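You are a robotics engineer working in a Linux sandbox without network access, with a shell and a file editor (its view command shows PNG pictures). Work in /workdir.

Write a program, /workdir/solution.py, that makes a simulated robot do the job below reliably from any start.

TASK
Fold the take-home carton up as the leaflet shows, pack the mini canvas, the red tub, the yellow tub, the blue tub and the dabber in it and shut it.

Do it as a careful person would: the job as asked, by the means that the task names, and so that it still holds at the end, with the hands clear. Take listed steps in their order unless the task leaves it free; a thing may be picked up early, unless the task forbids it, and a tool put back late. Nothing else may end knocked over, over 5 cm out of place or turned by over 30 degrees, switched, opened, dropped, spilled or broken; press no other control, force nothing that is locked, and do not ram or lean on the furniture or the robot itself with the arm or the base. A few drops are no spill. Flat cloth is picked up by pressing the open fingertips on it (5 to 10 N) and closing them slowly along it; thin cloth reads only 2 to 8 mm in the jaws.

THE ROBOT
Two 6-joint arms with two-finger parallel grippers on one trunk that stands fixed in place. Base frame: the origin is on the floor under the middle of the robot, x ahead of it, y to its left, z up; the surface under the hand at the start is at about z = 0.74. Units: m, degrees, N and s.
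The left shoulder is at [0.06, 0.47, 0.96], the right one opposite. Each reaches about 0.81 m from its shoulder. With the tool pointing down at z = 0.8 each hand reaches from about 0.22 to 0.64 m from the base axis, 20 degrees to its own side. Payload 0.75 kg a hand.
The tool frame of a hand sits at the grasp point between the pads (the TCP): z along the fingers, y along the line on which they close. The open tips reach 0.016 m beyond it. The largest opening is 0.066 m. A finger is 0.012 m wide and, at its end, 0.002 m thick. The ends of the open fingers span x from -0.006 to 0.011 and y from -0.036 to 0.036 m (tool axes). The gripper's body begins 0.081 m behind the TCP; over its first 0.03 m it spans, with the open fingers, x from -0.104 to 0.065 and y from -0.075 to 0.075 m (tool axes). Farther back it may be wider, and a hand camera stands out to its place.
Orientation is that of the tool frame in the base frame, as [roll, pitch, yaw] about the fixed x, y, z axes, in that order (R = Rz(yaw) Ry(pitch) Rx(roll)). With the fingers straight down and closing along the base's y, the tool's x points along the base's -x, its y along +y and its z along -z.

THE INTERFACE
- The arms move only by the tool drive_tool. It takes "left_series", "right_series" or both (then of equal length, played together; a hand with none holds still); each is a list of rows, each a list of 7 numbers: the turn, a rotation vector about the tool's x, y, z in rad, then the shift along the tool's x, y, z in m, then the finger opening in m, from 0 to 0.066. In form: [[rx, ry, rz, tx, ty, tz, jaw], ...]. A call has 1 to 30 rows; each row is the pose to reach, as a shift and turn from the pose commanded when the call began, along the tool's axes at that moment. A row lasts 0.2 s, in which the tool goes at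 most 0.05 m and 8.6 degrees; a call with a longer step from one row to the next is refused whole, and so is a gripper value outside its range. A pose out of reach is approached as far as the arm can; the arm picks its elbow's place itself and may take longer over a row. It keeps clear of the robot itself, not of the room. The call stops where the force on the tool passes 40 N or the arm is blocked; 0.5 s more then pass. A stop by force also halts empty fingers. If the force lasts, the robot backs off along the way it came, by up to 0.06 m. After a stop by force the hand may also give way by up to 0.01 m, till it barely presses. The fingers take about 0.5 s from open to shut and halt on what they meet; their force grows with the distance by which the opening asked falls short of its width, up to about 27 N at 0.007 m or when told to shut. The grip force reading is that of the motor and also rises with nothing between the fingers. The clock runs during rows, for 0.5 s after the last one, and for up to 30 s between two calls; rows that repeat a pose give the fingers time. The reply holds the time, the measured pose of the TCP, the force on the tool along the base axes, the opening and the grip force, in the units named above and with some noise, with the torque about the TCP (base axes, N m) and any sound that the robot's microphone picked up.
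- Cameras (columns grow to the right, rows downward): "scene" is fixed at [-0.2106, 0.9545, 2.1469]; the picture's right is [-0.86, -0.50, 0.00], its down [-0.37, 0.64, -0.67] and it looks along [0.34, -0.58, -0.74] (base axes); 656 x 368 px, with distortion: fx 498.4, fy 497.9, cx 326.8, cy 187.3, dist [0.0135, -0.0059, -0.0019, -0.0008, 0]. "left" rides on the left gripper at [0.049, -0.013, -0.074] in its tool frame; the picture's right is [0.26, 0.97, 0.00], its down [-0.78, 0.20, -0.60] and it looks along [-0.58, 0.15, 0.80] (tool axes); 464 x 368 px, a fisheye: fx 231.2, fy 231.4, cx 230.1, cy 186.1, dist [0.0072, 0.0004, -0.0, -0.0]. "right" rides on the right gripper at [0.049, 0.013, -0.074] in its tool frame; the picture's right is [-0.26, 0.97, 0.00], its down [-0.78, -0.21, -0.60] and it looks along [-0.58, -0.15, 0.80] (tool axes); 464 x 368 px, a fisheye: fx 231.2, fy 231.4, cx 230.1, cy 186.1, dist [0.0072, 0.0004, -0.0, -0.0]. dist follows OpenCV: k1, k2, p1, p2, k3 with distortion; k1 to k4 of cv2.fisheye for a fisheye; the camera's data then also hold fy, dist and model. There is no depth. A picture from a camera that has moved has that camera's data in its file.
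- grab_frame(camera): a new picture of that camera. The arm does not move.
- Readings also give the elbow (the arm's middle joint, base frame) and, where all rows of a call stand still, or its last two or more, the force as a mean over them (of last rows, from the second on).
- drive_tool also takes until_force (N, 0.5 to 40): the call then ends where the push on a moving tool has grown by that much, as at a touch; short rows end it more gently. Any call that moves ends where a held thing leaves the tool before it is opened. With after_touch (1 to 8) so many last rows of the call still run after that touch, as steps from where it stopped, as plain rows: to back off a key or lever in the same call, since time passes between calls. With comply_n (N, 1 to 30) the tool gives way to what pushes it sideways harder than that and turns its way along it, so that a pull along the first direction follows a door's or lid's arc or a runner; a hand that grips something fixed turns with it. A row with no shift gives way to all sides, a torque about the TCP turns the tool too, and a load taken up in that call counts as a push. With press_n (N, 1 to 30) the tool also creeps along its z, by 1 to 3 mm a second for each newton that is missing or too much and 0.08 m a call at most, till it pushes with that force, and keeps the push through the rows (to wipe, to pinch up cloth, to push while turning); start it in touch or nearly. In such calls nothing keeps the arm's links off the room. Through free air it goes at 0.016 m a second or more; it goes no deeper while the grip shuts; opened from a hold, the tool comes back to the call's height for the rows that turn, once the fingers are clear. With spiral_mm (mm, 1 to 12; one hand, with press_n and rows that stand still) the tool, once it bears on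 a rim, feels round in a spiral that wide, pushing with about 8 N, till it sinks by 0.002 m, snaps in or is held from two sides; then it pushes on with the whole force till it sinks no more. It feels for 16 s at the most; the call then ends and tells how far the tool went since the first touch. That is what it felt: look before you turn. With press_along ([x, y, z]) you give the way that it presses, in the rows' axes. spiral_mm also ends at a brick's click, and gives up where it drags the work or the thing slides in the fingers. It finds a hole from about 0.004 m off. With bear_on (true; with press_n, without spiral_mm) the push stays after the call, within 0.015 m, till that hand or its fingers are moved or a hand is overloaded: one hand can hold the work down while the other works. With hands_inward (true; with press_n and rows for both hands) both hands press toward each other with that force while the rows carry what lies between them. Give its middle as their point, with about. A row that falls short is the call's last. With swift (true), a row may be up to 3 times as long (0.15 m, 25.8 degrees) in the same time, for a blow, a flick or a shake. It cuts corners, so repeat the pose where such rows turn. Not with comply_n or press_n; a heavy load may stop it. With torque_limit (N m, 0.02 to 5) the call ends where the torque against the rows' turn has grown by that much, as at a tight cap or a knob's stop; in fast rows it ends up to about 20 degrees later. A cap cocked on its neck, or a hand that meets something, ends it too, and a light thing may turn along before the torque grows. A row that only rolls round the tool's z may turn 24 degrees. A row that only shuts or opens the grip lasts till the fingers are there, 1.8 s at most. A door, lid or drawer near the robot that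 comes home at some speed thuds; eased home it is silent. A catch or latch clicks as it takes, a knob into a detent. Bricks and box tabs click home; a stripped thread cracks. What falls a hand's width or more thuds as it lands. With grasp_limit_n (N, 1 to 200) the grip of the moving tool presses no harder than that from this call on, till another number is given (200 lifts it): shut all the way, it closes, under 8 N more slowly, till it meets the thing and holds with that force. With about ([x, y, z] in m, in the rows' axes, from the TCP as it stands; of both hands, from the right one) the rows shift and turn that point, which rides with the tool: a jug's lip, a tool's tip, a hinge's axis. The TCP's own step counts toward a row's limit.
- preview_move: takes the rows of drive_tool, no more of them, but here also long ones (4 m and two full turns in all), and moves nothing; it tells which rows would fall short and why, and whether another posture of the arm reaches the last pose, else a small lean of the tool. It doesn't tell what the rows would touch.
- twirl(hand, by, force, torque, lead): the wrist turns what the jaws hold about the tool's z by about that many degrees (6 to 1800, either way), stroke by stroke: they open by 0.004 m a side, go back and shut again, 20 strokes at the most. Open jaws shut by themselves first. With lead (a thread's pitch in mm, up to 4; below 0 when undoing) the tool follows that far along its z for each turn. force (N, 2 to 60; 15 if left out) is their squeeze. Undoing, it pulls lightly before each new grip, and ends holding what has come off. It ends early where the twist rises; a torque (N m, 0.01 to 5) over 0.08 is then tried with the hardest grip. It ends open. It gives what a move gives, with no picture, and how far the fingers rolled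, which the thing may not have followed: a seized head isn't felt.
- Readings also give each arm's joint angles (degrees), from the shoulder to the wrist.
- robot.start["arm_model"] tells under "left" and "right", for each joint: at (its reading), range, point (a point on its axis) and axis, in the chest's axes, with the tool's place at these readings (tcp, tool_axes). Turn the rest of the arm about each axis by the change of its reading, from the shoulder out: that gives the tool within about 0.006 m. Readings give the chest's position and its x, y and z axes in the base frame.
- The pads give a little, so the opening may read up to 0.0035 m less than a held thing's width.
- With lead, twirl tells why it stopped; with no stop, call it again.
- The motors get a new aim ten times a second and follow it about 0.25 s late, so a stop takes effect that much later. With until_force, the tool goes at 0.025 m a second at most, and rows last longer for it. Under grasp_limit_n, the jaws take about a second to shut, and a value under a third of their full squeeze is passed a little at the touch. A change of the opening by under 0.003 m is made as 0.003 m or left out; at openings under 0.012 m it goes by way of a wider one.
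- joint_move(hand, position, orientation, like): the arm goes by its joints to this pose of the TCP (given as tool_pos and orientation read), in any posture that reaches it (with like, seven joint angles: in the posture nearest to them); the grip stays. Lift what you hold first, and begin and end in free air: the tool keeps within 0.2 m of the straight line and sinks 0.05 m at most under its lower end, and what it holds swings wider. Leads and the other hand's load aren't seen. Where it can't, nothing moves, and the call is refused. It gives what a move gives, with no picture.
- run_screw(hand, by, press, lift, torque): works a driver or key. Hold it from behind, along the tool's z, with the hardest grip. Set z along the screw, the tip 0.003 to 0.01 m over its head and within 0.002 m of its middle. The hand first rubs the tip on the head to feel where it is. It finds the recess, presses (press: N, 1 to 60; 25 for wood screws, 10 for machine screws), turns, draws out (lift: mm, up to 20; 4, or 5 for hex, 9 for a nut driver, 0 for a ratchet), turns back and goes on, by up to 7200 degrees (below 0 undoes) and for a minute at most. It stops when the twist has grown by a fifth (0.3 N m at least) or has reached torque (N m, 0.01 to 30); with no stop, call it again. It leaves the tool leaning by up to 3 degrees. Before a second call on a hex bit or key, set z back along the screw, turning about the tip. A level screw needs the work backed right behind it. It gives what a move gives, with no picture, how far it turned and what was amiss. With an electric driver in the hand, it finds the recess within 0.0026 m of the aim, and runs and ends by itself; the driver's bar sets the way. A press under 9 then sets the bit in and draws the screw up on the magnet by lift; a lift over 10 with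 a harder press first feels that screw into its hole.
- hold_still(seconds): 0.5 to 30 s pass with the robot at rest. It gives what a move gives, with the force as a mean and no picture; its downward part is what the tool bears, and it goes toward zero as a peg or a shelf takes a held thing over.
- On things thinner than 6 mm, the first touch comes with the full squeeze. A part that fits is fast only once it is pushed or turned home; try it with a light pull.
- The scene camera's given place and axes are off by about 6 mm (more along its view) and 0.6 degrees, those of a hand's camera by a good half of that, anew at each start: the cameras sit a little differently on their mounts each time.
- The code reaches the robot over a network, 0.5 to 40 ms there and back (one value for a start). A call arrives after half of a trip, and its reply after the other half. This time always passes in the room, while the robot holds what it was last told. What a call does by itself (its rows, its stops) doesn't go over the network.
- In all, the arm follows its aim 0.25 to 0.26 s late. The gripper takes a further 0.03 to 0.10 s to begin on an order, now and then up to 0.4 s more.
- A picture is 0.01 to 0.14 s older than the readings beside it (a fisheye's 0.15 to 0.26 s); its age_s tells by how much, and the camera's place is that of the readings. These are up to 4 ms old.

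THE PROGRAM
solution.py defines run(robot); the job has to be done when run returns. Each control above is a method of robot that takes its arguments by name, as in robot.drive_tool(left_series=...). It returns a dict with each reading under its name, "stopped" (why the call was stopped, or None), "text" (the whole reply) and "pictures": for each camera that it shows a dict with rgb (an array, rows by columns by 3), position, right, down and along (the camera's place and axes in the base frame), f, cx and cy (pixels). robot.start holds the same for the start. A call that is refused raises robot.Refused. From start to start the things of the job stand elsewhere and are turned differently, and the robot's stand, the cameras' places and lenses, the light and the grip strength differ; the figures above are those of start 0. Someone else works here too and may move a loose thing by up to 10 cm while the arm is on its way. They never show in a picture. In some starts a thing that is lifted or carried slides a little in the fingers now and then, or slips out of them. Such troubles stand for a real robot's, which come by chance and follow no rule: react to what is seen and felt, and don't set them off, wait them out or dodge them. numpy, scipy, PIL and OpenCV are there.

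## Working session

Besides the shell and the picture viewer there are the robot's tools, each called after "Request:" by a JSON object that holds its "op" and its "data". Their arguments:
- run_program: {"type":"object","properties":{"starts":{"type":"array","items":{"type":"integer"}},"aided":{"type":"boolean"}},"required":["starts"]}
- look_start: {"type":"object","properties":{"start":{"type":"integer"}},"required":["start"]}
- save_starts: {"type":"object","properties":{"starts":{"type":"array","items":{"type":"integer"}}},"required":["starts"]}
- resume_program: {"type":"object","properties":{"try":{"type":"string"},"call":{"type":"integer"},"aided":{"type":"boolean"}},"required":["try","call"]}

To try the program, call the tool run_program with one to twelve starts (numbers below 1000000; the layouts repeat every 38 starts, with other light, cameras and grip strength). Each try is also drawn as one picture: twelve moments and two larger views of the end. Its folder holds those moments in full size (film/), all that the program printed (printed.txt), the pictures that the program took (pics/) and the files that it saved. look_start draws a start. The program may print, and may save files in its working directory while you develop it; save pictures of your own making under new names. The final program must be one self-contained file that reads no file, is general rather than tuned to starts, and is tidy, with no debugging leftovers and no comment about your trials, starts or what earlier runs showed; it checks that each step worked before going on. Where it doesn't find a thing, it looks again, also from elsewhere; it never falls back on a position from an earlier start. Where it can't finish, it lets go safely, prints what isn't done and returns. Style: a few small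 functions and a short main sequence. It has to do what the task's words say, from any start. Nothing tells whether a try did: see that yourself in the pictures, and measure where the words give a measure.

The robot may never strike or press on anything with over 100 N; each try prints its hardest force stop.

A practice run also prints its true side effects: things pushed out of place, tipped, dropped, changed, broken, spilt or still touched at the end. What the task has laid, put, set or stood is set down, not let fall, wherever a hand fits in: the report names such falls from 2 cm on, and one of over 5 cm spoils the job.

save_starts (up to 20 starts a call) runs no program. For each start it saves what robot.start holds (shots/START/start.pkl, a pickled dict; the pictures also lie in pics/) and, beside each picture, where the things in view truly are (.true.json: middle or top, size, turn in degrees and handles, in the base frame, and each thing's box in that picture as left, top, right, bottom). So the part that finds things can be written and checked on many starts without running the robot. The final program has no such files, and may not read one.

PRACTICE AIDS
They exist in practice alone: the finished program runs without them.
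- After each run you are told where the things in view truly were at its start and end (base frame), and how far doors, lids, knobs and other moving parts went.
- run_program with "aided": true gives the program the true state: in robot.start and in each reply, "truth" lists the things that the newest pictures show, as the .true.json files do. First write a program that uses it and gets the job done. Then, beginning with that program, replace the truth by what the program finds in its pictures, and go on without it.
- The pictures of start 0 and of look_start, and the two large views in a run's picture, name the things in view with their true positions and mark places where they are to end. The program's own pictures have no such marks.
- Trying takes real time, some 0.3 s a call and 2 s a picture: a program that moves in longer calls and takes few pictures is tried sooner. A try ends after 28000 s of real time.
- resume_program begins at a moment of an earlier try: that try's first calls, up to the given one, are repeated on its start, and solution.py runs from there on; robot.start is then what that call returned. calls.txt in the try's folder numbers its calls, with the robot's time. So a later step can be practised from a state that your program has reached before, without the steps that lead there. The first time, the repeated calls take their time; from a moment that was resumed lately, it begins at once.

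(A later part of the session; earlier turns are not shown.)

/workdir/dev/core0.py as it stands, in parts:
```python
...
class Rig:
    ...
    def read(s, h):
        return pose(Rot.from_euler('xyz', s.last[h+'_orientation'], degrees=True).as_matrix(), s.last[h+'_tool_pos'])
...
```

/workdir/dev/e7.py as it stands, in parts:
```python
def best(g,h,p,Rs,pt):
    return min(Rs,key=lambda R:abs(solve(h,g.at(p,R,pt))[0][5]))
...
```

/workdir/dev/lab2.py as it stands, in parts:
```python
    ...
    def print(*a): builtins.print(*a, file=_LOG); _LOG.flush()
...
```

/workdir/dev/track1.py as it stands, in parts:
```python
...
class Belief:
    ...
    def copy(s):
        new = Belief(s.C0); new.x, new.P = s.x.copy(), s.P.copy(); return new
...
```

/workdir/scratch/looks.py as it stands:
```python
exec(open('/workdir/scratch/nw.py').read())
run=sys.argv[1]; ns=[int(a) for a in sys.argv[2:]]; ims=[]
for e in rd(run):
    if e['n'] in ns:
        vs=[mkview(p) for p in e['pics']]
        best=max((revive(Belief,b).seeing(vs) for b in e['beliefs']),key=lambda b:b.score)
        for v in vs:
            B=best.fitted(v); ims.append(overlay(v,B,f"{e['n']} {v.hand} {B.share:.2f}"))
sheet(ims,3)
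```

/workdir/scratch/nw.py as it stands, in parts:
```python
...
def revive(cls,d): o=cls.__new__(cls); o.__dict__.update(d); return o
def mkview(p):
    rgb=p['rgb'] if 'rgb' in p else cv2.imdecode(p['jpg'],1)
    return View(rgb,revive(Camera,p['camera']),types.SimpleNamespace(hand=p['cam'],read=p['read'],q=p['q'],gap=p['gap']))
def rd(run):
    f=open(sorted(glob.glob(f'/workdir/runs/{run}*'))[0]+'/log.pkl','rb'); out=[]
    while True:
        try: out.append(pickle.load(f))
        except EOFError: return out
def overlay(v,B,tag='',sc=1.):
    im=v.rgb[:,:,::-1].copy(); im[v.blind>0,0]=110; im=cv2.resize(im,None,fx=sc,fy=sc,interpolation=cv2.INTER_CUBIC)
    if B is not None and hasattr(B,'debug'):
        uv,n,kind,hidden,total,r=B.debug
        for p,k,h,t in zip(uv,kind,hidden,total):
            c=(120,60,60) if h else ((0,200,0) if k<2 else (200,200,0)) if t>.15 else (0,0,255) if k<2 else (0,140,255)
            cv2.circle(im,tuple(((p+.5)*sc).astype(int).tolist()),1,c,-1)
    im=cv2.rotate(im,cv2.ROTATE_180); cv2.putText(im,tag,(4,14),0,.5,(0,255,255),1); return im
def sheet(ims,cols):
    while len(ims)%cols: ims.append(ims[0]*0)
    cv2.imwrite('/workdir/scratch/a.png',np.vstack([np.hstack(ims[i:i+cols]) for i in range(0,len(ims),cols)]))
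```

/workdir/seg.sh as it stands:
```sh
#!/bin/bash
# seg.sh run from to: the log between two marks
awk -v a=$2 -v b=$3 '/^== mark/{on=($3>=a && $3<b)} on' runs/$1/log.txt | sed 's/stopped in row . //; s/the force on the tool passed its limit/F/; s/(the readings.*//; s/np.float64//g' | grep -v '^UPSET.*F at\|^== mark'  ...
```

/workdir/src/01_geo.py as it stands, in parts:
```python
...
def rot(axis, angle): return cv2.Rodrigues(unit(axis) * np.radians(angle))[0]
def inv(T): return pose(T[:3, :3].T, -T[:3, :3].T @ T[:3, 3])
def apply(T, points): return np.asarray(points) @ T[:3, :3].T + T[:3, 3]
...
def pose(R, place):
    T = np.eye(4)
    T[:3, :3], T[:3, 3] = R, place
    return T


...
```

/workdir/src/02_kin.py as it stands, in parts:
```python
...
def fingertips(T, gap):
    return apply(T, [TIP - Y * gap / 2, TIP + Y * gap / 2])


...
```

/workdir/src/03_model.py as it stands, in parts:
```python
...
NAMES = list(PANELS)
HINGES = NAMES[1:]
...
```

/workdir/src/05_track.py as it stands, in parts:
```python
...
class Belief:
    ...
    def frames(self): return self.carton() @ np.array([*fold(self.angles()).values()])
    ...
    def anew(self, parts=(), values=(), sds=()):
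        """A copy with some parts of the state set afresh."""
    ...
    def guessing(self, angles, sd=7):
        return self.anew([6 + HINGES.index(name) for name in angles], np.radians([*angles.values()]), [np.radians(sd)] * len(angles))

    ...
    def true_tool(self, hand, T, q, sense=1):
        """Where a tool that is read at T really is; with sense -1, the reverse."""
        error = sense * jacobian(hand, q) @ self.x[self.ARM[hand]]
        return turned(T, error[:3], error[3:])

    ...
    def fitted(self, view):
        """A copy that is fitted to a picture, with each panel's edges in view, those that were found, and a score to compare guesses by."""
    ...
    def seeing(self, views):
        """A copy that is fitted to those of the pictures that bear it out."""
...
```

View /workdir/scratch/a.png

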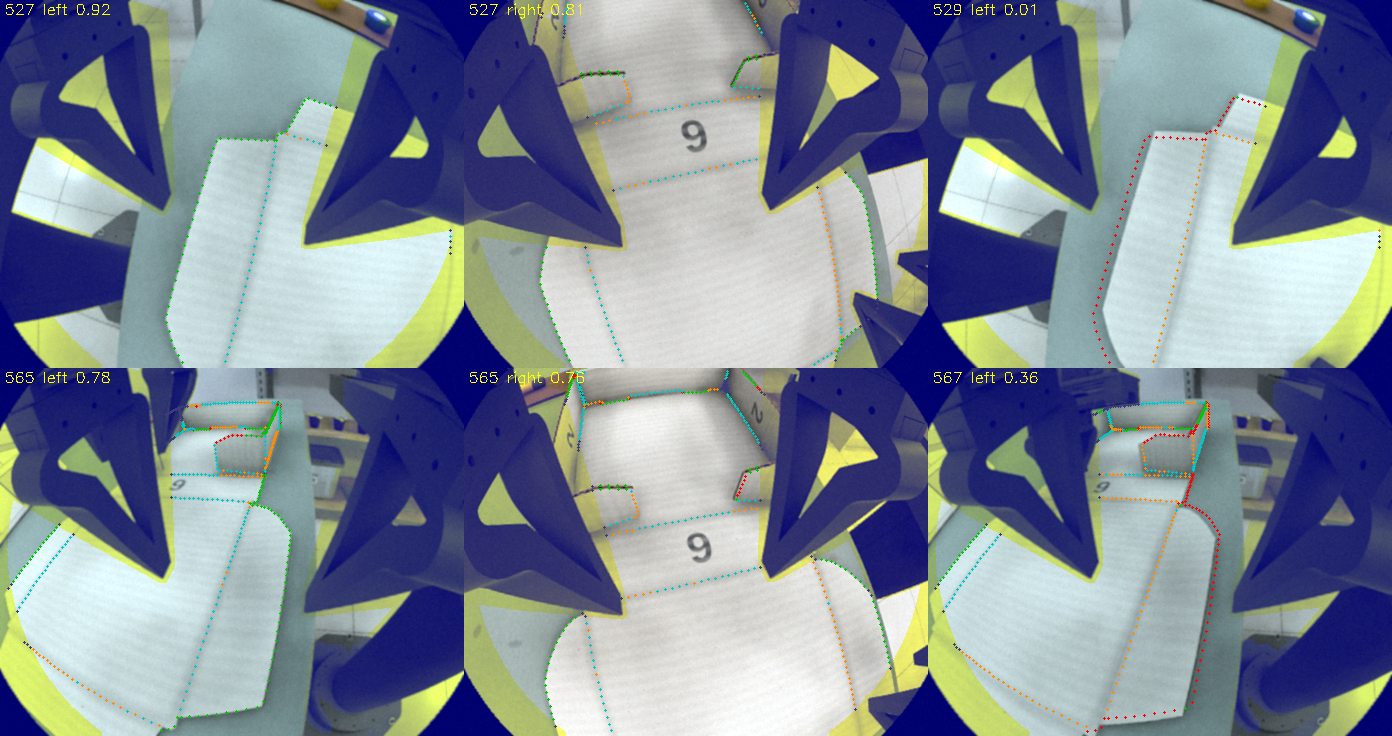

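```bash
cd /workdir; grep -h '!! .*passed' runs/038_start*/log.txt | wc -l; for s in 0 1 7 8 9 11 14 15; do awk '/^ACT|^MOVE/{a=$2" "$3; last=""} /^ #/{last=$2} /^ see/{last="see("$4")"} /!! .*passed/{print a, last, $6, $7}' runs/038_start$s/log.txt; done | sed 's/see(0.[0-4].)/seeBAD/; s/see(0...)/see/' | sort | uniq -c | sort -k2; ./seg.sh 038_start9 308 335;  ./seg.sh 038_start3 144 168; ./seg.sh 038_start15 107 152
```

```text
20
      1 bearR fold_ear see 5 (right
      1 fearR fold_ear see 4 (left
      1 fearR fold_ear see 5 (left
      2 fearR fold_ear seeBAD 4 (right
      2 front roll_front over 4 (right
      2 front roll_front over 5 (right
      1 sideL lay lay 4 (left
      1 sideL scoop see 4 (left
      1 sideL scoop seeBAD 2 (right
      2 sideR lay lay 5 (left
      1 wingL scoop see 3 (left
      2 wingL scoop seeBAD 2 (left
      2 wingL scoop seeBAD 3 (left
      1 wingL scoop seeBAD 4 (left
ACT fearR fold_ear 9.7
 stances sideR r along -93 lean 18 tilt -15 side 1 score 11.3; sideR l along 33 lean -30 tilt 12 side -1 score 9.7;
 see 311 rl 0.85 0.81x160 0.85x303 inner+6
 see 315 r 0.16 0.16x168 inner+6 sideR-20 mm+28
 #318 fearR | r [101 -136  22] e[9 -10  2] F[18 1 -7] gap 40.0/0 | hold 26 | sideL=88 sideR=106 fearR=6 | [0.392, -0.094, 0.742] -3.0 0
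 #319 fearR | r [90 -91 26] e[12 -14  4] F[-3 -12  5] gap 39.0/0 | hold 26 | bearL=-35 sideR=109 | [0.385, -0.088, 0.742] -9.0 0
 #320 fearR | r [89 -79 25] e[9 -10  3] F[-1 -13  6] gap 35.2/0 | hold 26 | | [0.385, -0.088, 0.742] -9.0 0
 #321 pinch | r [92 -72 26] e[5 -15  4] F[-10 -14 22] gap 18.6/7 | hold 21 | | [0.394, -0.086, 0.742] -7.0 0
 #322 pinch | r [92 -72 26] e[5 -14  4] F[-13 -15 21] gap 18.6/6 | hold 20 | | [0.394, -0.086, 0.742] -7.0 0
 #323 pinch | r [92 -72 26] e[5 -14  4] F[-13 -15 21] gap 18.6/6 | hold 21 | fearR=4 | [0.394, -0.085, 0.742] -7.0 0
 #324 pinch | r [92 -72 26] e[5 -14  4] F[-12 -14 21] gap 18.6/6 | hold 20 | | [0.394, -0.085, 0.742] -7.0 0
 see 328 lr 0.37 0.43x136 0.31x220 inner+5 fearR+90 mm+64 yaw+8
UPSET 328 the carton does not look as expected
   !! 332 heard: thud
 see 334 lr 0.20 0.14x177 0.25x173 mm+476 yaw-143
 see 337 lr 0.06 0.07x105 0.00x38 mm+699 yaw-187
 see 340 lr 0.09 0.00x94 0.13x200 mm+292 yaw-135
 see 343 lr 0.03 0.00x30 0.05x48 mm+285 yaw-159
GAVEUP the carton can't be made out
ACT sideR lay 8.3
 stances sideR r along -60 lean 8 tilt -10 side 1 score 8.3; sideR l along 60 lean -30 tilt 15 side 1 score 12.2;
 see 147 rl 0.91 0.91x108 0.91x268 mm+8
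 see 152 r 0.59 0.59x129 mm+10
 #155 lay | r [112 -55 34] e[-3 -0 3] F[14 7 -2] gap 0.0/25 | hold 29 | sideR=78 | [0.421, -0.124, 0.741] -10.0 0
 #156 lay | r [80 -58 36] e[-0 -2 -1] F[10 6 -4] gap 0.0/25 | hold 28 | sideR=119 | [0.421, -0.124, 0.741] -10.0 0
 #157 lay | r [69 -57 26] e[13 -2 9] F[8 1 13] gap 0.0/25 | hold 25 | sideR=139 fearR=-7 bearR=-7 | [0.421, -0.124, 0.741] -10.0 0
 #158 lay | r [66 -57 24] e[10 -2 7] F[10 2 12] gap 0.0/25 | hold 27 | sideR=144 fearR=-18 bearR=-18 | [0.421, -0.124, 0.741] -10.0 0
 see 163 lr 0.33 0.28x192 0.38x148 sideR-18 fearR+6 bearR+6 mm+22 yaw-7
UPSET 163 the carton does not look as expected
   !! 167 heard: thud, thud, thud
 see 169 lr 0.35 0.35x63 0.35x275 mm+196 yaw+180
 see 172 lr 0.40 0.00x0 0.40x119 mm+197 yaw+172
 see 175 lr 0.52 0.41x69 0.52x274 mm+230 yaw+174
WRONG 175 {'mm': 230, 'yaw': 174}
  -> 175 t=187 [ 0.263 -0.227] 0 sideR=100(nan)
DONE sideR 187
ACT sideL lay 9.4
 stances sideL r along -60 lean -8 tilt 0 side -1 score 9.4; sideL l along 60 lean 30 tilt 0 side 1 score 13.0;
 see 110 rl 0.93 0.89x78 0.93x188 
 see 115 r 0.40 0.40x77 
 #117 lay | r [-116 -55  32] e[-3 0 -1] F[-9 -6 7] gap 0.0/18 | hold 25 | sideL=68 | [0.422, -0.087, 0.741] -1.0 0
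 #118 lay | r [-77 -55 34] e[1 -0 -3] F[-10 -7  4] gap 0.0/17 | hold 27 | sideL=119 | [0.422, -0.087, 0.741] -1.0 0
 #119 lay | r [-63 -53 23] e[-7 2 6] F[-17 -11 19] gap 0.0/18 | hold 25 | sideL=143 fearL=-14 bearL=-14 | [0.422, -0.087, 0.741] -1.0 0
 #120 lay | r [-63 -54 22] e[-6 2 5] F[-12 -8 16] gap 0.0/18 | hold 26 | sideL=145 fearL=-23 bearL=-23 | [0.422, -0.087, 0.741] -1.0 0
   !! 122 (left hand): F at 40 N ; 
 see 128 lr 0.92 0.91x163 0.92x381 mm+8
  -> 128 t=144 [ 0.434 -0.087] 0 sideL=84(84) fearL=-12(-12) bearL=-12(-12)
DONE sideL 144
ACT fearR fold_ear 5.3
 stances sideR r along -93 lean 30 tilt -8 side 1 score 5.9; sideR l along 75 lean -42 tilt 0 side -1 score 5.3;
 see 131 rl 0.81 0.83x133 0.81x327 
 see 133 r 0.09 0.09x164 lid-5 sideR+65 fearR-10 bearR-10 mm+59 yaw-4
 #136 fearR | r [89 -120  26] e[-3 3 0] F[11 3 -6] gap 43.7/0 | hold 19 | back=2 fearL=-12 bearL=-12 sideR=10 fearR=-0 bearR=0 | [0.37, -0.104, 0.758] 3.0 10
 #137 fearR | r [79 -73 28] e[-1 3 0] F[-10 -5  3] gap 39.4/0 | hold 18 | sideL=84 | [0.37, -0.104, 0.755] 3.0 8
 #138 fearR | r [82 -70 26] e[-0 -2 -1] F[-9 -4 2] gap 35.4/0 | hold 18 | sideR=8 | [0.37, -0.104, 0.754] 3.0 8
 #139 pinch | r [83 -65  9] e[-6 -7 -14] F[-9 -5 4] gap 17.8/0 | hold 17 | | [0.37, -0.104, 0.753] 3.0 7
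 see 143 lr 0.38 0.34x228 0.42x168 sideR+50 fearR-6 bearR-7 mm+65 yaw-4
UPSET 143 the carton does not look as expected
 see 149 lr 0.92 0.93x149 0.92x337 
  -> 149 t=169 [ 0.369 -0.104] 4 sideR=61(nan) fearR=-1(-2)
ACT fearR fold_ear 11.9
 stances sideR r along -93 lean 8 tilt -15 side 1 score 12.2; sideR l along 56 lean -30 tilt 12 side 1 score 11.9;
 see 152 rl 0.75 0.78x152 0.75x285 sideR+30 bearR-7
WRONG 152 {'sideR': 30}
 see 159 lr 0.93 0.94x149 0.93x338 
  -> 159 t=183 [ 0.369 -0.106] 4 sideR=29(nan)
```

```bash
cd /workdir; sed -n 142,154p runs/038_start13/calls.txt | tr '\n' ';'; python3 scratch/looks.py 038_start13 147 153; cp scratch/a.png scratch/b.png;  python3 scratch/looks.py 038_start9 328; python3 - <<'E'
import cv2,numpy as np
a=cv2.imread('/workdir/scratch/b.png'); b=cv2.imread('/workdir/scratch/a.png')
a[368:,464:]=b[:,:928]; cv2.imwrite('/workdir/scratch/a.png',a)
E
```

```text
142 150.7 s drive_tool;143 154.7 s hold_still;144 156.2 s drive_tool;145 158.0 s drive_tool;146 158.2 s grab_frame;147 158.2 s grab_frame;148 160.7 s drive_tool;149 161.4 s joint_move;150 162.2 s joint_move;151 163.9 s drive_tool;152 164.2 s grab_frame;153 164.2 s grab_frame;154 168.5 s drive_tool;
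```

View /workdir/scratch/a.png

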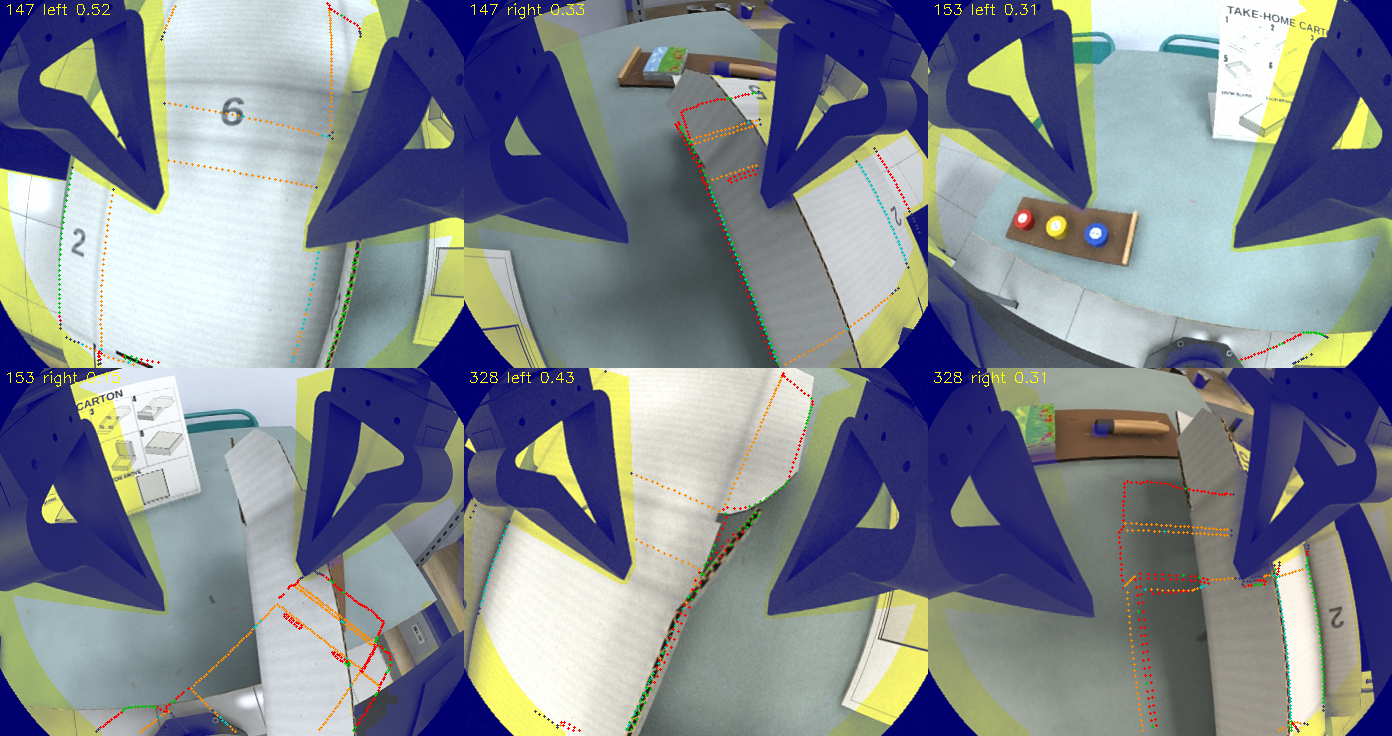

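```bash
cd /workdir; cat > scratch/z.py <<'E'
exec(open('/workdir/scratch/nw.py').read())
ims=[]
for run,n in (('038_start13',147),('038_start3',163),('038_start9',328)):
    for e in rd(run):
        if e['n']==n:
            p=[p for p in e['pics'] if p['cam']=='right'][0]; v=mkview(p)
            im=cv2.rotate(v.rgb[:,:,::-1].copy(),cv2.ROTATE_180)[20:300,170:450]
            im=(255*(im/255.)**.6).astype(np.uint8); ims.append(cv2.resize(im,None,fx=1.7,fy=1.7,interpolation=cv2.INTER_CUBIC))
            print(run,{k:(t.get('centre'),t.get('yaw'),t.get('tilt'),t.get('now')) for k,t in e['truth'].items() if k in('carton','sideR')}, p['read'][:3,3].round(3), p['gap'])
            B=revive(Belief,e['beliefs'][0]); T=B.true_tool('right',p['read'],p['q']); print(fingertips(T,p['gap']).round(3), T[:3,2].round(2))
sheet(ims,3)
E
python3 scratch/z.py; for s in 0 1 3 4 7 8 9 11 13 14 15; do awk -v s=$s '/^ACT/{on=($3=="lay")} on&&/stances/{st=$2" lean "$7" tilt "$9" side "$11} on&&/^ #/{l=$0} on&&/^  ->|^UPSET/{print s, st, substr(l,index(l,"[")+0,48), substr($0,1,5)=="UPSET"?substr($0,1,50):""; on=0}' runs/038_start$s/log.txt; done
```

```text
038_start13 {'carton': ([0.403, -0.128, 0.781], 0.0, 15, None), 'sideR': ([0.479, -0.127, 0.826], None, None, 104.9)} [ 0.506 -0.184  0.852] 0.0658
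[[ 0.468 -0.177  0.837]
 [ 0.534 -0.183  0.839]] [ 0.04  0.14 -0.99]
038_start3 {'carton': ([0.419, -0.136, 0.773], -3.0, 19, None), 'sideR': ([0.493, -0.139, 0.823], None, None, 102.8)} [ 0.516 -0.2    0.853] 0.0661
[[ 0.484 -0.182  0.837]
 [ 0.549 -0.194  0.839]] [ 0.06  0.13 -0.99]
038_start9 {'carton': ([0.363, -0.13, 0.781], -8.0, 14, None), 'sideR': ([0.448, -0.139, 0.827], None, None, 83.7)} [ 0.48  -0.196  0.844] 0.0659
[[ 0.44  -0.185  0.836]
 [ 0.503 -0.186  0.817]] [-0.26  0.29 -0.92]
0 sideR lean 30 tilt -10 side 1 [61 -56 25] e[5 -1 6] F[4 -0 13] gap 0.0/20 | ho UPSET 81 stopped in row 5 (left hand): the force o
1 sideR lean 8 tilt 0 side 1 [64 -57 24] e[9 -2 8] F[7 -4 15] gap 0.0/20 | ho 
1 sideL lean -8 tilt 0 side -1 [-62 -53 22] e[-6 3 5] F[-11 -6 21] gap 0.0/20 | 
3 sideR lean 8 tilt -10 side 1 [66 -57 24] e[10 -2 7] F[10 2 12] gap 0.0/25 | h UPSET 163 the carton does not look as expected
4 sideR lean 30 tilt -10 side 1 [61 -57 25] e[6 -1 7] F[5 0 12] gap 0.0/22 | hol 
4 sideL lean -30 tilt 0 side -1 [-65 -55 24] e[-9 1 5] F[-16 -9 26] gap 0.0/22 | 
7 sideR lean 18 tilt -10 side 1 [66 -56 26] e[10 -1 8] F[9 -1 12] gap 0.0/25 | h 
7 sideL lean -18 tilt 0 side -1 [-65 -52 22] e[-9 4 5] F[-11 -10 20] gap 0.0/24  
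7 wingL lean 18 tilt 0 side 1 [-62 265 11] e[-4 -0 -4] F[-6 2 1] gap 0.0/24 |  
7 wingR lean -8 tilt -10 side -1 [56 253 10] e[-3 2 -3] F[6 -3 -1] gap 0.0/23 | h 
8 sideR lean 8 tilt 0 side 1 [66 -57 25] e[10 -2 8] F[8 0 16] gap 0.0/23 | ho 
8 sideL lean -8 tilt 0 side -1 [-61 -54 21] e[-5 1 5] F[-10 -6 22] gap 0.0/26 | 
9 sideR lean 8 tilt 0 side 1 [65 -57 25] e[9 -2 8] F[9 0 12] gap 0.0/24 | hol UPSET 121 stopped in row 5 (left hand): the force 
9 sideL lean 8 tilt -10 side -1 [-62 -65 21] e[-6 0 4] F[-16 -4 20] gap 0.0/24 | 
11 sideR lean 8 tilt -10 side 1 [63 -36 25] e[7 -1 8] F[6 -3 15] gap 0.0/26 | ho 
11 sideL lean -8 tilt 0 side -1 [-63 -33 21] e[-7 2 4] F[-11 -7 20] gap 0.0/25 | 
13 sideR lean 8 tilt -10 side 1 [66 -55 24] e[10 -0 7] F[14 4 11] gap 0.0/19 | h UPSET 147 the carton does not look as expected
14 sideR lean 8 tilt -10 side 1 [64 -57 26] e[8 -1 10] F[3 -6 20] gap 0.0/23 | h 
14 sideL lean -8 tilt 0 side -1 [-66 -33 20] e[-9 3 4] F[-10 -10 20] gap 0.0/27  
15 sideR lean 8 tilt 0 side 1 [64 -55 24] e[9 -0 7] F[10 4 13] gap 0.0/18 | ho 
15 sideL lean -8 tilt 0 side -1 [-63 -54 22] e[-6 2 5] F[-12 -8 16] gap 0.0/18 | UPSET 122 stopped in row 4 (left hand): the force 
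```

View /workdir/scratch/a.png

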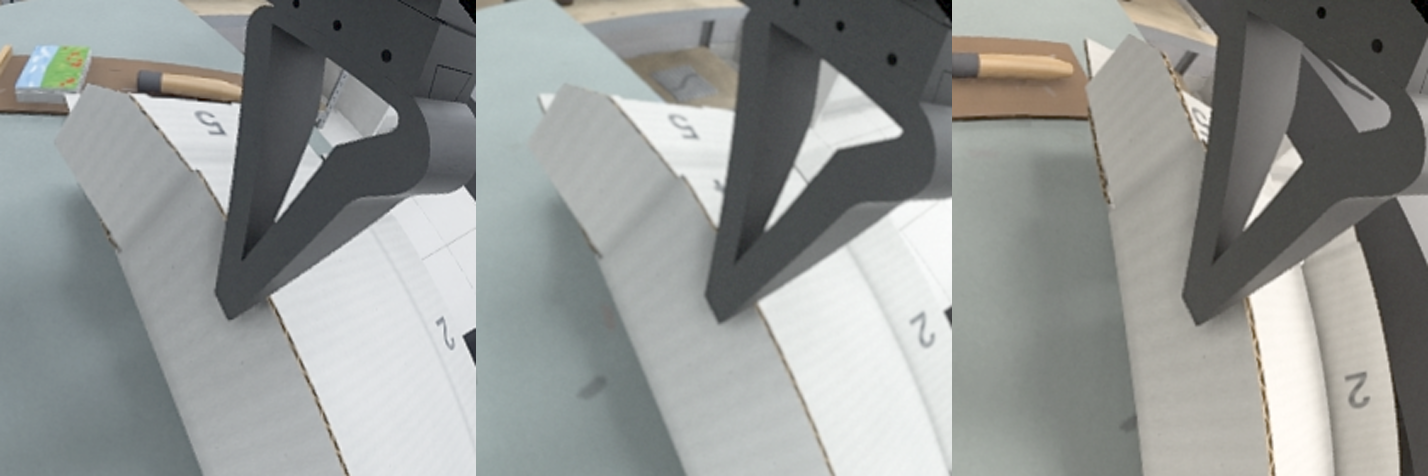

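```bash
cd /workdir; cat > scratch/z.py <<'E'
exec(open('/workdir/scratch/nw.py').read())
ims=[]
for run,n in (('038_start13',147),('038_start3',163),('038_start9',328)):
    for e in rd(run):
        if e['n']==n:
            vs=[mkview(p) for p in e['pics']][::-1]; p=e['pics'][1]; t=e['truth']['carton']
            B=revive(Belief,e['beliefs'][-1]); best=None
            for ax in range(-50,51,10):
              for dx in (-.008,0,.008):
                b=B.guessing({h:e['truth'][h]['now'] for h in HINGES if h in e['truth']},1).anew(range(6),[0]*6,[.05,.05,.05,.008,.008,.006])
                b.start=pose(rot(rot(Z,ax)@-Y,t['tilt'])@rot(Z,t['yaw']),np.array(t['centre'])+[dx,0,-.0014])
                f=b.seeing(vs).seeing(vs)
                if best is None or f.score>best.score: best=f
            f=best.fitted(vs[0]); T=f.true_tool('right',p['read'],p['q']); F=f.frames()[NAMES.index('sideR')]
            print(run,best.fits,round(f.share,2))
            for k in (-1,1):
                print(' finger',k,(apply(inv(F)@T,np.array([(-1.2,0,16),(8.6,0,16),(8.6,2.2,16),(-1.2,2.2,16),(-6,0,16),(11,8,1)])*[1,k,1]/1000+Y*k*p['gap']/2)*1000).round(1).tolist())
            ims.append(overlay(vs[0],f,run))
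sheet(ims,3)
E
python3 scratch/z.py
```

```text
038_start13 0.72x110 0.80x221 0.73
 finger -1 [[125.3, -57.7, -0.4], [126.5, -48.0, -1.8], [127.5, -47.9, 0.1], [126.4, -57.5, 1.5], [124.8, -62.4, 0.3], [143.6, -47.7, -2.0]]
 finger 1 [[94.1, -62.3, -58.1], [95.2, -52.7, -59.5], [94.2, -52.9, -61.4], [93.0, -62.5, -60.0], [93.5, -67.1, -57.4], [104.8, -53.5, -73.7]]
038_start3 0.72x123 0.82x302 0.72
 finger -1 [[128.5, -56.6, -2.2], [129.6, -47.0, -4.0], [130.7, -46.8, -2.1], [129.6, -56.4, -0.3], [127.9, -61.3, -1.4], [146.7, -46.7, -4.6]]
 finger 1 [[95.7, -63.2, -59.3], [96.9, -53.6, -61.0], [95.8, -53.8, -62.9], [94.6, -63.4, -61.2], [95.2, -67.9, -58.4], [106.1, -54.8, -75.5]]
038_start9 0.83x105 0.83x210 0.82
 finger -1 [[118.2, -51.2, 2.1], [121.5, -41.9, 2.5], [122.3, -42.3, 4.4], [119.1, -51.6, 4.1], [116.6, -55.7, 2.0], [138.3, -45.3, 3.2]]
 finger 1 [[91.7, -39.7, -57.1], [94.9, -30.5, -56.8], [94.1, -30.1, -58.7], [90.8, -39.4, -59.1], [90.1, -44.3, -57.3], [105.3, -31.1, -70.4]]
```

```bash
cd /workdir; W=200; ./seg.sh 038_start1 245 311 | grep -v '^ see.* lr\|WRONG' | sed 's/| \[0\..*//' ; ./seg.sh 038_start14 246 292 | grep -v '^ see.* lr\|WRONG' | sed 's/| \[0\..*//'; ./seg.sh 038_start8 295 320 | grep -v '^ see.* lr\|WRONG' | sed 's/| \[0\..*//' | head -12;  ./seg.sh 038_start8 373 401 | grep -v '^ see.* lr\|WRONG' | sed 's/| \[0\..*//'
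```

```text
ACT front roll_front 10.0
 stances front r along 0 lean 0 tilt 0 side -1 score 11.8; front l along 0 lean 0 tilt 30 side -1 score 10.0;
 see 248 rl 0.77 0.67x159 0.77x334 
 see 252 r 0.49 0.49x169 
 #255 over | r [ 6 -177  43] e[6 -4 0] F[-2 -8 -3] gap 0.0/19 | hold 25 | front=25 top=11 inner=10 back=0 
 #256 over | r [-1 -120  76] e[-1 5 -0] F[-4 -6 3] gap 0.0/19 | hold 27 | front=68 top=13 inner=6 fearL=85 
 #257 over | r [-5 -109  56] e[-5 4 -1] F[2 -0 5] gap 43.8/0 | hold 25 | front=89 top=11 fearL=90 fearR=90 
 #258 over | r [1 -92 58] e[1 -2 -2] F[-5 -8 5] gap 42.9/0 | hold 26 | front=95 top=19 inner=10 fearL=125 fearR=113 
 #259 over | r [3 -82 57] e[3 -0 5] F[-1 -4 -1] gap 43.5/0 | hold 25 | front=98 top=28 inner=12 fearL=134 sideR=77 fearR=140 
 #260 over | r [4 -83 55] e[4 2 6] F[-1 0 5] gap 31.4/3 | hold 25 | front=95 top=52 fearL=116 fearR=115 
   !! 261 (right hand): F at 40 N ; 
  -> 267 t=347 [ 0.412 -0.062] -11 front=50(52) top=37(45) inner=19(1) sideL=89(90)
 here -2.8; (0,0,0) -2.8 (-1,0,0) -2.8 (0,-1,0) -2.8 (0,0,-1) -2.9 (0,0,1) -2.8 (-1,0,1) -2.8 (0,-1,1) -2.8 (0,1,1) -2.8 (0,1,0) -2.8 (-1,1,1) -2.8
ACT front roll_front -2.8
 stances front r along 0 lean 8 tilt 0 side -1 score -2.8; front l along 0 lean 0 tilt 30 side -1 score 10.3;
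 see 270 rl 0.80 0.77x130 0.80x314 top-12 inner+15
 see 272 r 0.37 0.37x132 top-12 inner+15
 #275 over | r [-0 -104  75] e[-5 4 -0] F[2 -0 5] gap 0.0/20 | hold 24 | front=70 top=47 inner=1 sideL=90 fearL=88 fearR=86 
 #276 over | r [4 -97 64] e[-1 4 3] F[-5 -6 6] gap 37.8/0 | hold 22 | front=83 top=45 fearR=88 
 #277 over | r [14 -86 69] e[9 -2 10] F[-10 -17 21] gap 46.1/0 | hold 22 | front=92 fearL=116 fearR=102 
 #278 over | r [17 -85 62] e[12 -2 12] F[-4 -6 9] gap 37.1/0 | hold 23 | top=50 fearL=102 fearR=96 
 #279 over | r [18 -85 55] e[13 1 10] F[-1 -8 28] gap 26.2/0 | hold 22 | top=70 inner=5 fearL=93 fearR=99 
  -> 286 t=382 [ 0.42  -0.035] -10 top=38(45) inner=20(1) fearL=88(86) sideR=85(nan)
 here -2.7; (0,0,0) -2.8 (-1,0,0) -2.8 (0,-1,0) -2.8 (0,0,-1) -2.8 (-1,0,-1) -2.8 (0,-1,-1) -2.8 (0,1,-1) -2.8 (0,1,0) -2.8 (-1,1,-1) -2.8 (1,1,-1) -2.7
ACT front roll_front -2.7
 stances front r along 0 lean -8 tilt 0 side -1 score -2.7; front l along 0 lean 0 tilt 30 side -1 score 9.9;
 see 289 rl 0.75 0.73x183 0.75x370 front-4 top-8 inner+20
 see 291 r 0.36 0.36x204 top-8
 #294 over | r [-6 -108  74] e[-1 -0 -2] F[-5 -5 5] gap 0.0/18 | hold 27 | front=69 top=47 inner=1 fearL=88 fearR=86 
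 #295 over | r [-6 -94 67] e[-1 6 6] F[-5 -6 9] gap 37.4/0 | hold 27 | front=85 top=49 fearR=89 
 #296 over | r [-2 -90 53] e[2 -5 -5] F[-6 -11  7] gap 48.0/2 | hold 27 | front=90 fearL=90 fearR=95 
 #297 over | r [-1 -89 46] e[4 -5 -3] F[1 -2 -3] gap 39.0/0 | hold 21 | top=71 inner=5 fearL=92 fearR=98 
 #298 over | r [-2 -91 42] e[4 -5 -3] F[-1 -5 8] gap 27.5/1 | hold 20 | top=94 inner=9 fearR=96 
 #299 over | r [-4 -87 24] e[1 -4 0] F[1 -6 11] gap 31.4/5 | hold 23 | top=98 inner=40 fearR=92 
 #300 over | r [-2 -87  5] e[3 -4 1] F[-2 -12 14] gap 32.0/9 | hold 23 | inner=52 
 #301 over | r [-2 -86  5] e[3 -4 1] F[-2 -14 13] gap 32.3/9 | hold 22 | 
 #302 pinch | r [-1 -91  4] e[4 -1 1] F[5 5 6] gap 20.8/19 | hold 21 | front=89 top=84 inner=81 fearL=90 fearR=90 
 #303 jaw 12.9 | r [-1 -94  3] e[4 -5 0] F[2 1 8] gap 15.7/12 | hold 21 | top=74 inner=98 
   !! 304 (right hand): the held thing left the tool; 
UPSET 304 (right hand): the held thing left the tool; the commanded pose is now the measured one
  -> 310 t=418 [ 0.424 -0.043] -10 front=80(90) top=74(70) inner=108(108)
DONE front 418
 here -2.7; (0,0,0) 6.3
MOVE carry [ 0.385 -0.17 ] 0
 stances sideL r along 20 lean -8 tilt 0 side 1 score 13.8;
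 see 312 r 0.76 0.76x158 front-10 top+5
  -> 320 t=436 [ 0.388 -0.168] 0 front=90(90) top=70(70) inner=90(108) sideR=89(88) fearR=90(nan)
ACT front roll_front 9.0
 stances front r along 0 lean 0 tilt 0 side -1 score 11.8; front l along 0 lean 0 tilt 30 side -1 score 9.0;
 see 249 rl 0.76 0.65x147 0.76x327 
 see 252 r 0.29 0.29x159 
 #255 over | r [ 6 -176  44] e[7 -4 2] F[-1 -8 -3] gap 0.0/23 | hold 23 | front=25 top=10 inner=9 back=0 
 #256 over | r [-3 -120  74] e[-2 4 -1] F[-4 -7 3] gap 0.0/23 | hold 24 | front=65 top=17 inner=6 
 #257 over | r [-6 -108  55] e[-5 3 -1] F[1 -1 4] gap 43.5/0 | hold 20 | front=88 top=14 inner=5 fearL=89 fearR=89 
 #258 over | r [0 -90 58] e[1 -1 -2] F[-3 -7 4] gap 42.8/0 | hold 19 | front=94 top=22 inner=9 fearL=112 fearR=122 
 #259 over | r [1 -83 55] e[2 -1 3] F[-3 -7 -1] gap 43.5/0 | hold 20 | top=35 inner=12 fearL=121 fearR=133 
 #260 over | r [2 -83 54] e[2 3 6] F[-0 -1 4] gap 31.6/3 | hold 19 | top=55 fearL=109 fearR=106 
   !! 261 (right hand): F at 40 N ; 
  -> 267 t=345 [ 0.427 -0.033] -11 front=53(51) top=35(37) inner=14(7) sideL=85(85)
 here -4.1; (0,0,0) -4.1 (-1,0,0) -4.2 (0,-1,0) -4.1 (0,0,-1) -4.2 (0,0,1) -4.1 (-1,0,1) -4.1 (0,-1,1) -4.1 (0,1,1) -4.1 (0,1,0) -4.1 (-1,1,1) -4.1
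ACT front roll_front -4.1
 stances front r along 0 lean 8 tilt 0 side -1 score -4.1; front l along 0 lean 0 tilt 30 side -1 score 10.3;
 see 270 rl 0.71 0.63x134 0.71x304 inner+7 fearR-4 mm+9
 see 272 r 0.24 0.24x129 inner+7 mm+8
 #275 over | r [-1 -104  78] e[-5 3 2] F[1 1 4] gap 0.0/26 | hold 21 | front=69 top=38 inner=7 fearL=86 sideR=87 fearR=87 
 #276 over | r [4 -96 62] e[-0 4 1] F[-4 -6 5] gap 38.8/0 | hold 19 | front=78 top=49 inner=9 
 #277 over | r [8 -84 57] e[4 -1 -1] F[-3 -7 6] gap 47.6/0 | hold 20 | front=89 top=46 fearL=92 fearR=90 
 #278 over | r [8 -87 51] e[4 -3 2] F[-0 -2 1] gap 38.8/2 | hold 18 | front=86 top=66 inner=14 
 #279 over | r [9 -89 43] e[4 -3 -2] F[0 -3 11] gap 27.9/2 | hold 18 | top=92 inner=27 fearL=89 sideR=90 
 #280 over | r [1 -84 16] e[-4 -0 -6] F[-3 -7 6] gap 28.9/1 | hold 18 | front=89 top=97 inner=56 
 #281 over | r [3 -83  7] e[-2 0 3] F[-2 -3 16] gap 29.2/3 | hold 17 | 
 #282 over | r [3 -83  7] e[-2 0 4] F[-5 -4 18] gap 29.2/3 | hold 16 | 
 #283 pinch | r [3 -87  7] e[-2 3 4] F[0 5 9] gap 20.1/23 | hold 16 | top=82 inner=84 
 #284 jaw 12.9 | r [3 -90  7] e[-2 -0 4] F[-5 -6 11] gap 14.3/11 | hold 16 | top=72 inner=102 
   !! 285 (right hand): the held thing left the tool; 
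UPSET 285 (right hand): the held thing left the tool; the commanded pose is now the measured one
  -> 291 t=385 [ 0.429 -0.038] -12 front=91(90) top=91(80) inner=94(99) fearL=90(90) sideR=88(nan) fearR=90(90)
DONE front 385
 here -4.8; (0,0,0) 6.6
MOVE carry [ 0.385 -0.17 ] 0
 stances sideL r along 20 lean -8 tilt 0 side 1 score 13.9;
 see 293 r 0.72 0.72x155 top+11 inner-5 mm+9
  -> 301 t=400 [ 0.381 -0.168] 0 top=90(80) inner=90(99) sideL=91(89)
ACT front roll_front 9.3
 stances front r along 0 lean 0 tilt 0 side -1 score 11.8; front l along 0 lean 0 tilt 30 side -1 score 9.3;
 see 298 rl 0.69 0.55x164 0.69x340 top-4 inner+6
 see 303 r 0.24 0.24x173 top-4 inner+6
 #306 over | r [ 5 -176  45] e[5 -2 2] F[1 -0 -4] gap 0.0/23 | hold 27 | front=6 back=0 
 #307 over | r [-3 -121  77] e[-3 4 2] F[-4 -4 4] gap 0.0/23 | hold 28 | 
 #308 over | r [-4 -111  55] e[-4 1 -1] F[1 1 4] gap 43.2/0 | hold 27 | 
 #309 over | r [-0 -87 59] e[-0 4 -0] F[-3 -4 5] gap 43.5/0 | hold 26 | 
 #310 over | r [0 -87 51] e[0 -4 -1] F[-0 -2 -6] gap 43.5/0 | hold 24 | 
 #311 over | r [0 -91 44] e[0 -5 -4] F[1 -1 -5] gap 30.5/0 | hold 24 | 
 #312 over | r [-1 -86 30] e[-1 -3 -6] F[-3 -7 2] gap 31.5/0 | hold 24 | 
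 #313 over | r [1 -82 11] e[1 0 -2] F[-3 -7 2] gap 31.5/0 | hold 26 | 
ACT front roll_front 6.6
 stances front r along 0 lean -18 tilt 0 side -1 score 6.6; front l along 0 lean 15 tilt 15 side 1 score 7.0;
 see 376 rl 0.76 0.67x212 0.76x427 
 see 380 r 0.60 0.60x207 mm+9
 #383 over | r [-3 -186  46] e[2 -12  2] F[-3 -9 -3] gap 0.0/24 | hold 26 | front=21 top=8 inner=7 
 #384 over | r [-6 -119  79] e[-1 7 3] F[-5 -6 4] gap 0.0/24 | hold 27 | front=65 top=18 inner=10 fearL=85 fearR=85 
 #385 over | r [-11 -110  56] e[-6 3 -1] F[0 -1 3] gap 43.7/0 | hold 25 | front=86 top=15 inner=8 fearL=89 fearR=89 
 #386 over | r [-4 -94 58] e[1 -3 -2] F[-5 -9 4] gap 42.3/0 | hold 26 | front=92 top=21 inner=11 fearL=107 fearR=105 
 #387 over | r [-3 -84 55] e[2 -1 2] F[-1 -5 -1] gap 44.0/0 | hold 25 | top=40 inner=16 fearL=116 fearR=110 
 #388 over | r [-2 -84 54] e[3 2 5] F[-0 0 3] gap 31.0/1 | hold 25 | top=55 fearL=101 fearR=101 
 #389 over | r [-5 -83 33] e[-0 -1 -4] F[-4 -4 8] gap 32.0/1 | hold 25 | front=88 top=98 inner=31 sideL=90 fearL=90 fearR=90 
 #390 over | r [-5 -82  9] e[-0 -0 -5] F[-1 -2 6] gap 30.0/3 | hold 26 | inner=57 
 #391 over | r [-5 -82  5] e[-1 0 1] F[-5 -10  9] gap 29.7/3 | hold 25 | 
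 #392 pinch | r [-5 -87  5] e[-0 3 1] F[5 5 0] gap 19.5/26 | hold 24 | top=81 inner=86 
 #393 jaw 12.9 | r [-5 -90  5] e[-0 -1 1] F[4 3 2] gap 14.0/10 | hold 24 | top=71 inner=102 
   !! 394 (right hand): the held thing left the tool; 
UPSET 394 (right hand): the held thing left the tool; the commanded pose is now the measured one
  -> 400 t=507 [ 0.407 -0.07 ] -12 front=85(90) top=91(77) inner=90(102) sideL=92(90) fearL=92(90) fearR=91(90)
DONE front 507
ACT wingL scoop 3.7
 stances wingL l along 270 lean 0 tilt -7 side 1 score 13.5; wingL r along 160 lean -30 tilt -15 side -1 score 3.7;
 see 407 l 0.19 0.19x51 mm+14
   !! 410 (left hand): F at 41 N ; 
  -> 416 t=526 [ 0.41  -0.066] -12 front=91(90) top=90(79) inner=90(100) sideR=90(nan)
```

```bash
cd /workdir; W=210; ./seg.sh 038_start7 780 823 | sed 's/| \[0\..*//' ; ./seg.sh 038_start7 916 950 | sed 's/, 0.74.\]//'; grep -h '#.* down\|#.* grip | . \[-*[0-9]* -*[0-9]*  *[0-9]*\]' runs/038_start7/log.txt | tail -10 | cut -c1-90; python3 scratch/looks.py 038_start7 919 930 932 934 948
```

```text
ACT back lift_lid 7.0
 stances wingL l along 190 lean 15 tilt 0 side 1 score 7.0; sideL r along -30 lean 0 tilt 0 side -1 score 13.3;
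 see 783 lr 0.86 0.87x107 0.86x186 mm+11
 see 785 l 0.81 0.81x105 mm+12
 #788 grip | l [-85 183 27] e[1 -2 4] F[1 -2 -5] gap 15.0/0 | hold 26 | top=87 inner=92 
 #789 lid | l [-86 170 52] e[-0 2 -6] F[7 -9 -3] gap 2.6/11 | hold 26 | wingL=91 
 see 793 lr 0.85 0.88x144 0.85x256 mm+13
  -> 793 t=1043 [ 0.396 -0.087] 1 back=5(nan) wingL=90(91)
ACT back raise_back 5.8
 stances back l along 0 lean 0 tilt 0 side 1 score 11.6; sideL r along -30 lean -30 tilt 0 side -1 score 5.8;
 see 796 lr 0.79 0.76x195 0.79x320 mm+13
 see 798 l 0.72 0.72x189 mm+13
 #801 raise | l [-4 191 190] e[-4 3 1] F[-6 5 -2] gap 0.0/25 | hold 28 | lid=22 flap=46 
 #802 raise | l [1 111 67] e[1 0 -4] F[2 0 3] gap 0.0/24 | hold 28 | back=77 lid=13 
 #803 raise | l [0 99 31] e[0 2 -4] F[-7 13 4] gap 0.0/24 | hold 29 | back=91 
 see 808 lr 0.72 0.62x161 0.72x323 mm+18
  -> 808 t=1068 [ 0.401 -0.073] 1 back=25(nan) lid=20(nan)
ACT back raise_back 6.5
 stances back l along 0 lean -8 tilt 0 side 1 score 12.5; sideL r along -30 lean -30 tilt 0 side -1 score 6.5;
 see 811 lr 0.68 0.61x188 0.68x319 front+4 mm+19
 see 813 l 0.30 0.30x178 front+4 mm+19
 #816 raise | l [4 134 197] e[-1 -1 -2] F[-8 5 -0] gap 0.0/24 | hold 24 | lid=11 
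 #817 raise | l [4 98 43] e[0 -6 9] F[-4 5 4] gap 0.0/24 | hold 28 | back=81 lid=6 bearL=96 
 #818 raise | l [1 98 31] e[-3 -0 -5] F[-5 9 3] gap 0.0/25 | hold 25 | 
 see 823 lr 0.77 0.69x124 0.77x304 mm+19
  -> 823 t=1091 [ 0.394 -0.077] 1 back=39(nan) lid=3(nan) wingR=98(nan)
DONE back 1091
ACT lid shut 14.3
 stances front r along 0 lean 0 tilt 0 side -1 score 14.3; back l along 0 lean 0 tilt 0 side 1 score 14.4;
 see 919 rl 0.79 0.84x180 0.79x428 flap+4 mm+15
 #924 shut | l [-1 249 147] e[-1 1 2] F[-1 0 -5] gap 0.0/24 | hold 15 | | [0.412, -0.075 1.0 0
 #925 shut | l [-0 134 196] e[-0 1 -2] F[-7 5 1] gap 0.0/24 | hold 15 | lid=11 | [0.412, -0.075 1.0 0
 #926 shut | l [-3 84 129] e[-3 -1 -3] F[-7 7 2] gap 0.0/24 | hold 15 | back=88 lid=13 | [0.412, -0.075 1.0 0
 #927 shut | l [2 54 105] e[1 2 -1] F[-7 9 4] gap 0.0/24 | hold 15 | back=91 lid=38 | [0.412, -0.075 1.0 0
 #928 shut | l [1 69 74] e[1 -9 19] F[-8 8 20] gap 56.8/0 | hold 16 | lid=50 | [0.412, -0.075 1.0 0
 #929 shut | l [1 68 70] e[1 -8 18] F[-9 10 22] gap 52.4/0 | hold 15 | lid=55 bearL=99 bearR=99 | [0.412, -0.075 1.0 0
 see 931 r 0.83 0.83x78 flap+7 bearL-10 bearR-10 mm+15
 see 933 r 0.71 0.71x96 back-5 lid+18 flap+8 bearL-10 bearR-10 mm+15
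 #935 first | r [-3 -108  85] e[-3 1 -0] F[7 3 -4] gap 0.0/24 | hold 26 | lid=62 | [0.413, -0.076 1.0 0
 #936 tuck | r [-14 -67 77] e[-14 12 -1] F[-7 -4 3] gap 0.0/24 | hold 12 | lid=51 | [0.413, -0.077 1.0 0
 #937 tuck | r [-12 -73 51] e[-12 13  1] F[2 1 3] gap 0.0/24 | hold 13 | | [0.413, -0.077 1.0 0
 #938 in | r [-9 -83 46] e[-8 3 -4] F[-0 -3 0] gap 0.0/24 | hold 28 | back=88 lid=74 flap=2 bearR=97 | [0.414, -0.078 2.0 0
 #939 press | r [-6 -110  70] e[-6 -1 -1] F[7 3 -5] gap 0.0/24 | hold 27 | back=87 lid=77 flap=13 bearL=96 | [0.414, -0.078 1.0 0
 #940 press | r [0 -85 93] e[0 -10 -4] F[-7 -8 2] gap 0.0/24 | hold 30 | lid=91 flap=-68 bearL=89 bearR=89 | [0.418, -0.077, 0.755] 3.0 8
 #941 press | r [-5 -84 46] e[-5 -9 -5] F[-1 -6 13] gap 0.0/24 | hold 24 | flap=-84 | [0.417, -0.076 2.0 0
 #942 press | r [-5 -84 46] e[-5 -9 -5] F[0 -7 23] gap 0.0/24 | hold 23 | top=89 inner=90 | [0.417, -0.076 2.0 0
 #944 left off | l [-0 116 120] e[-1  6 -12] F[9 -10 -2] gap 55.8/0 | | [0.416, -0.074 2.0 0
 see 948 lr 0.83 0.62x26 0.83x150 back+16 lid+11 flap+100 wingR-9 mm+17
WRONG 948 {'flap': 100}
  -> 948 t=1249 [ 0.4   -0.075] 1 back=74(58) lid=69(58) flap=-44(-44) bearL=89(89) bearR=90(nan) wingR=90(99)
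DONE lid 1249
FINISHED
 #788 grip | l [-85 183 27] e[1 -2 4] F[1 -2 -5] gap 15.0/0 | hold 26 | top=87 inner=92 | 
 #841 down | r [-29 -39  8] e[2 -1 4] F[-2 -3 13] gap 49.6/15 | back=36 | [0.413, -0.075, 
 #852 grip | l [193 618 12] e[5 1 3] F[-9 -1 3] gap 34.8/12 | | [0.412, -0.076, 0.741] 1.0
 #859 down | l [-10  6 10] e[-0 -3 5] F[-6 7 7] gap 34.8/11 | | [0.412, -0.076, 0.741] 1.0
 #870 grip | l [117 592 11] e[3 1 2] F[-2 -1 3] gap 35.0/12 | | [0.412, -0.076, 0.741] 1.0
 #877 down | l [-37 49 11] e[5 -2 6] F[-3 4 7] gap 34.7/15 | | [0.412, -0.076, 0.741] 1.0 
 #888 grip | l [48 556 10] e[2 1 1] F[-2 0 5] gap 34.3/12 | | [0.412, -0.076, 0.741] 1.0 0
 #895 down | l [21 52 5] e[-2 1 1] F[3 -3 7] gap 34.3/12 | | [0.412, -0.076, 0.741] 1.0 0
 #906 grip | r [105 -308  9] e[3 -0 1] F[-4 -1 3] gap 16.3/12 | | [0.412, -0.077, 0.741] 1
 #913 down | r [47 -27  4] e[-1 -1 0] F[5 4 9] gap 16.5/12 | | [0.412, -0.077, 0.741] 1.0 
```

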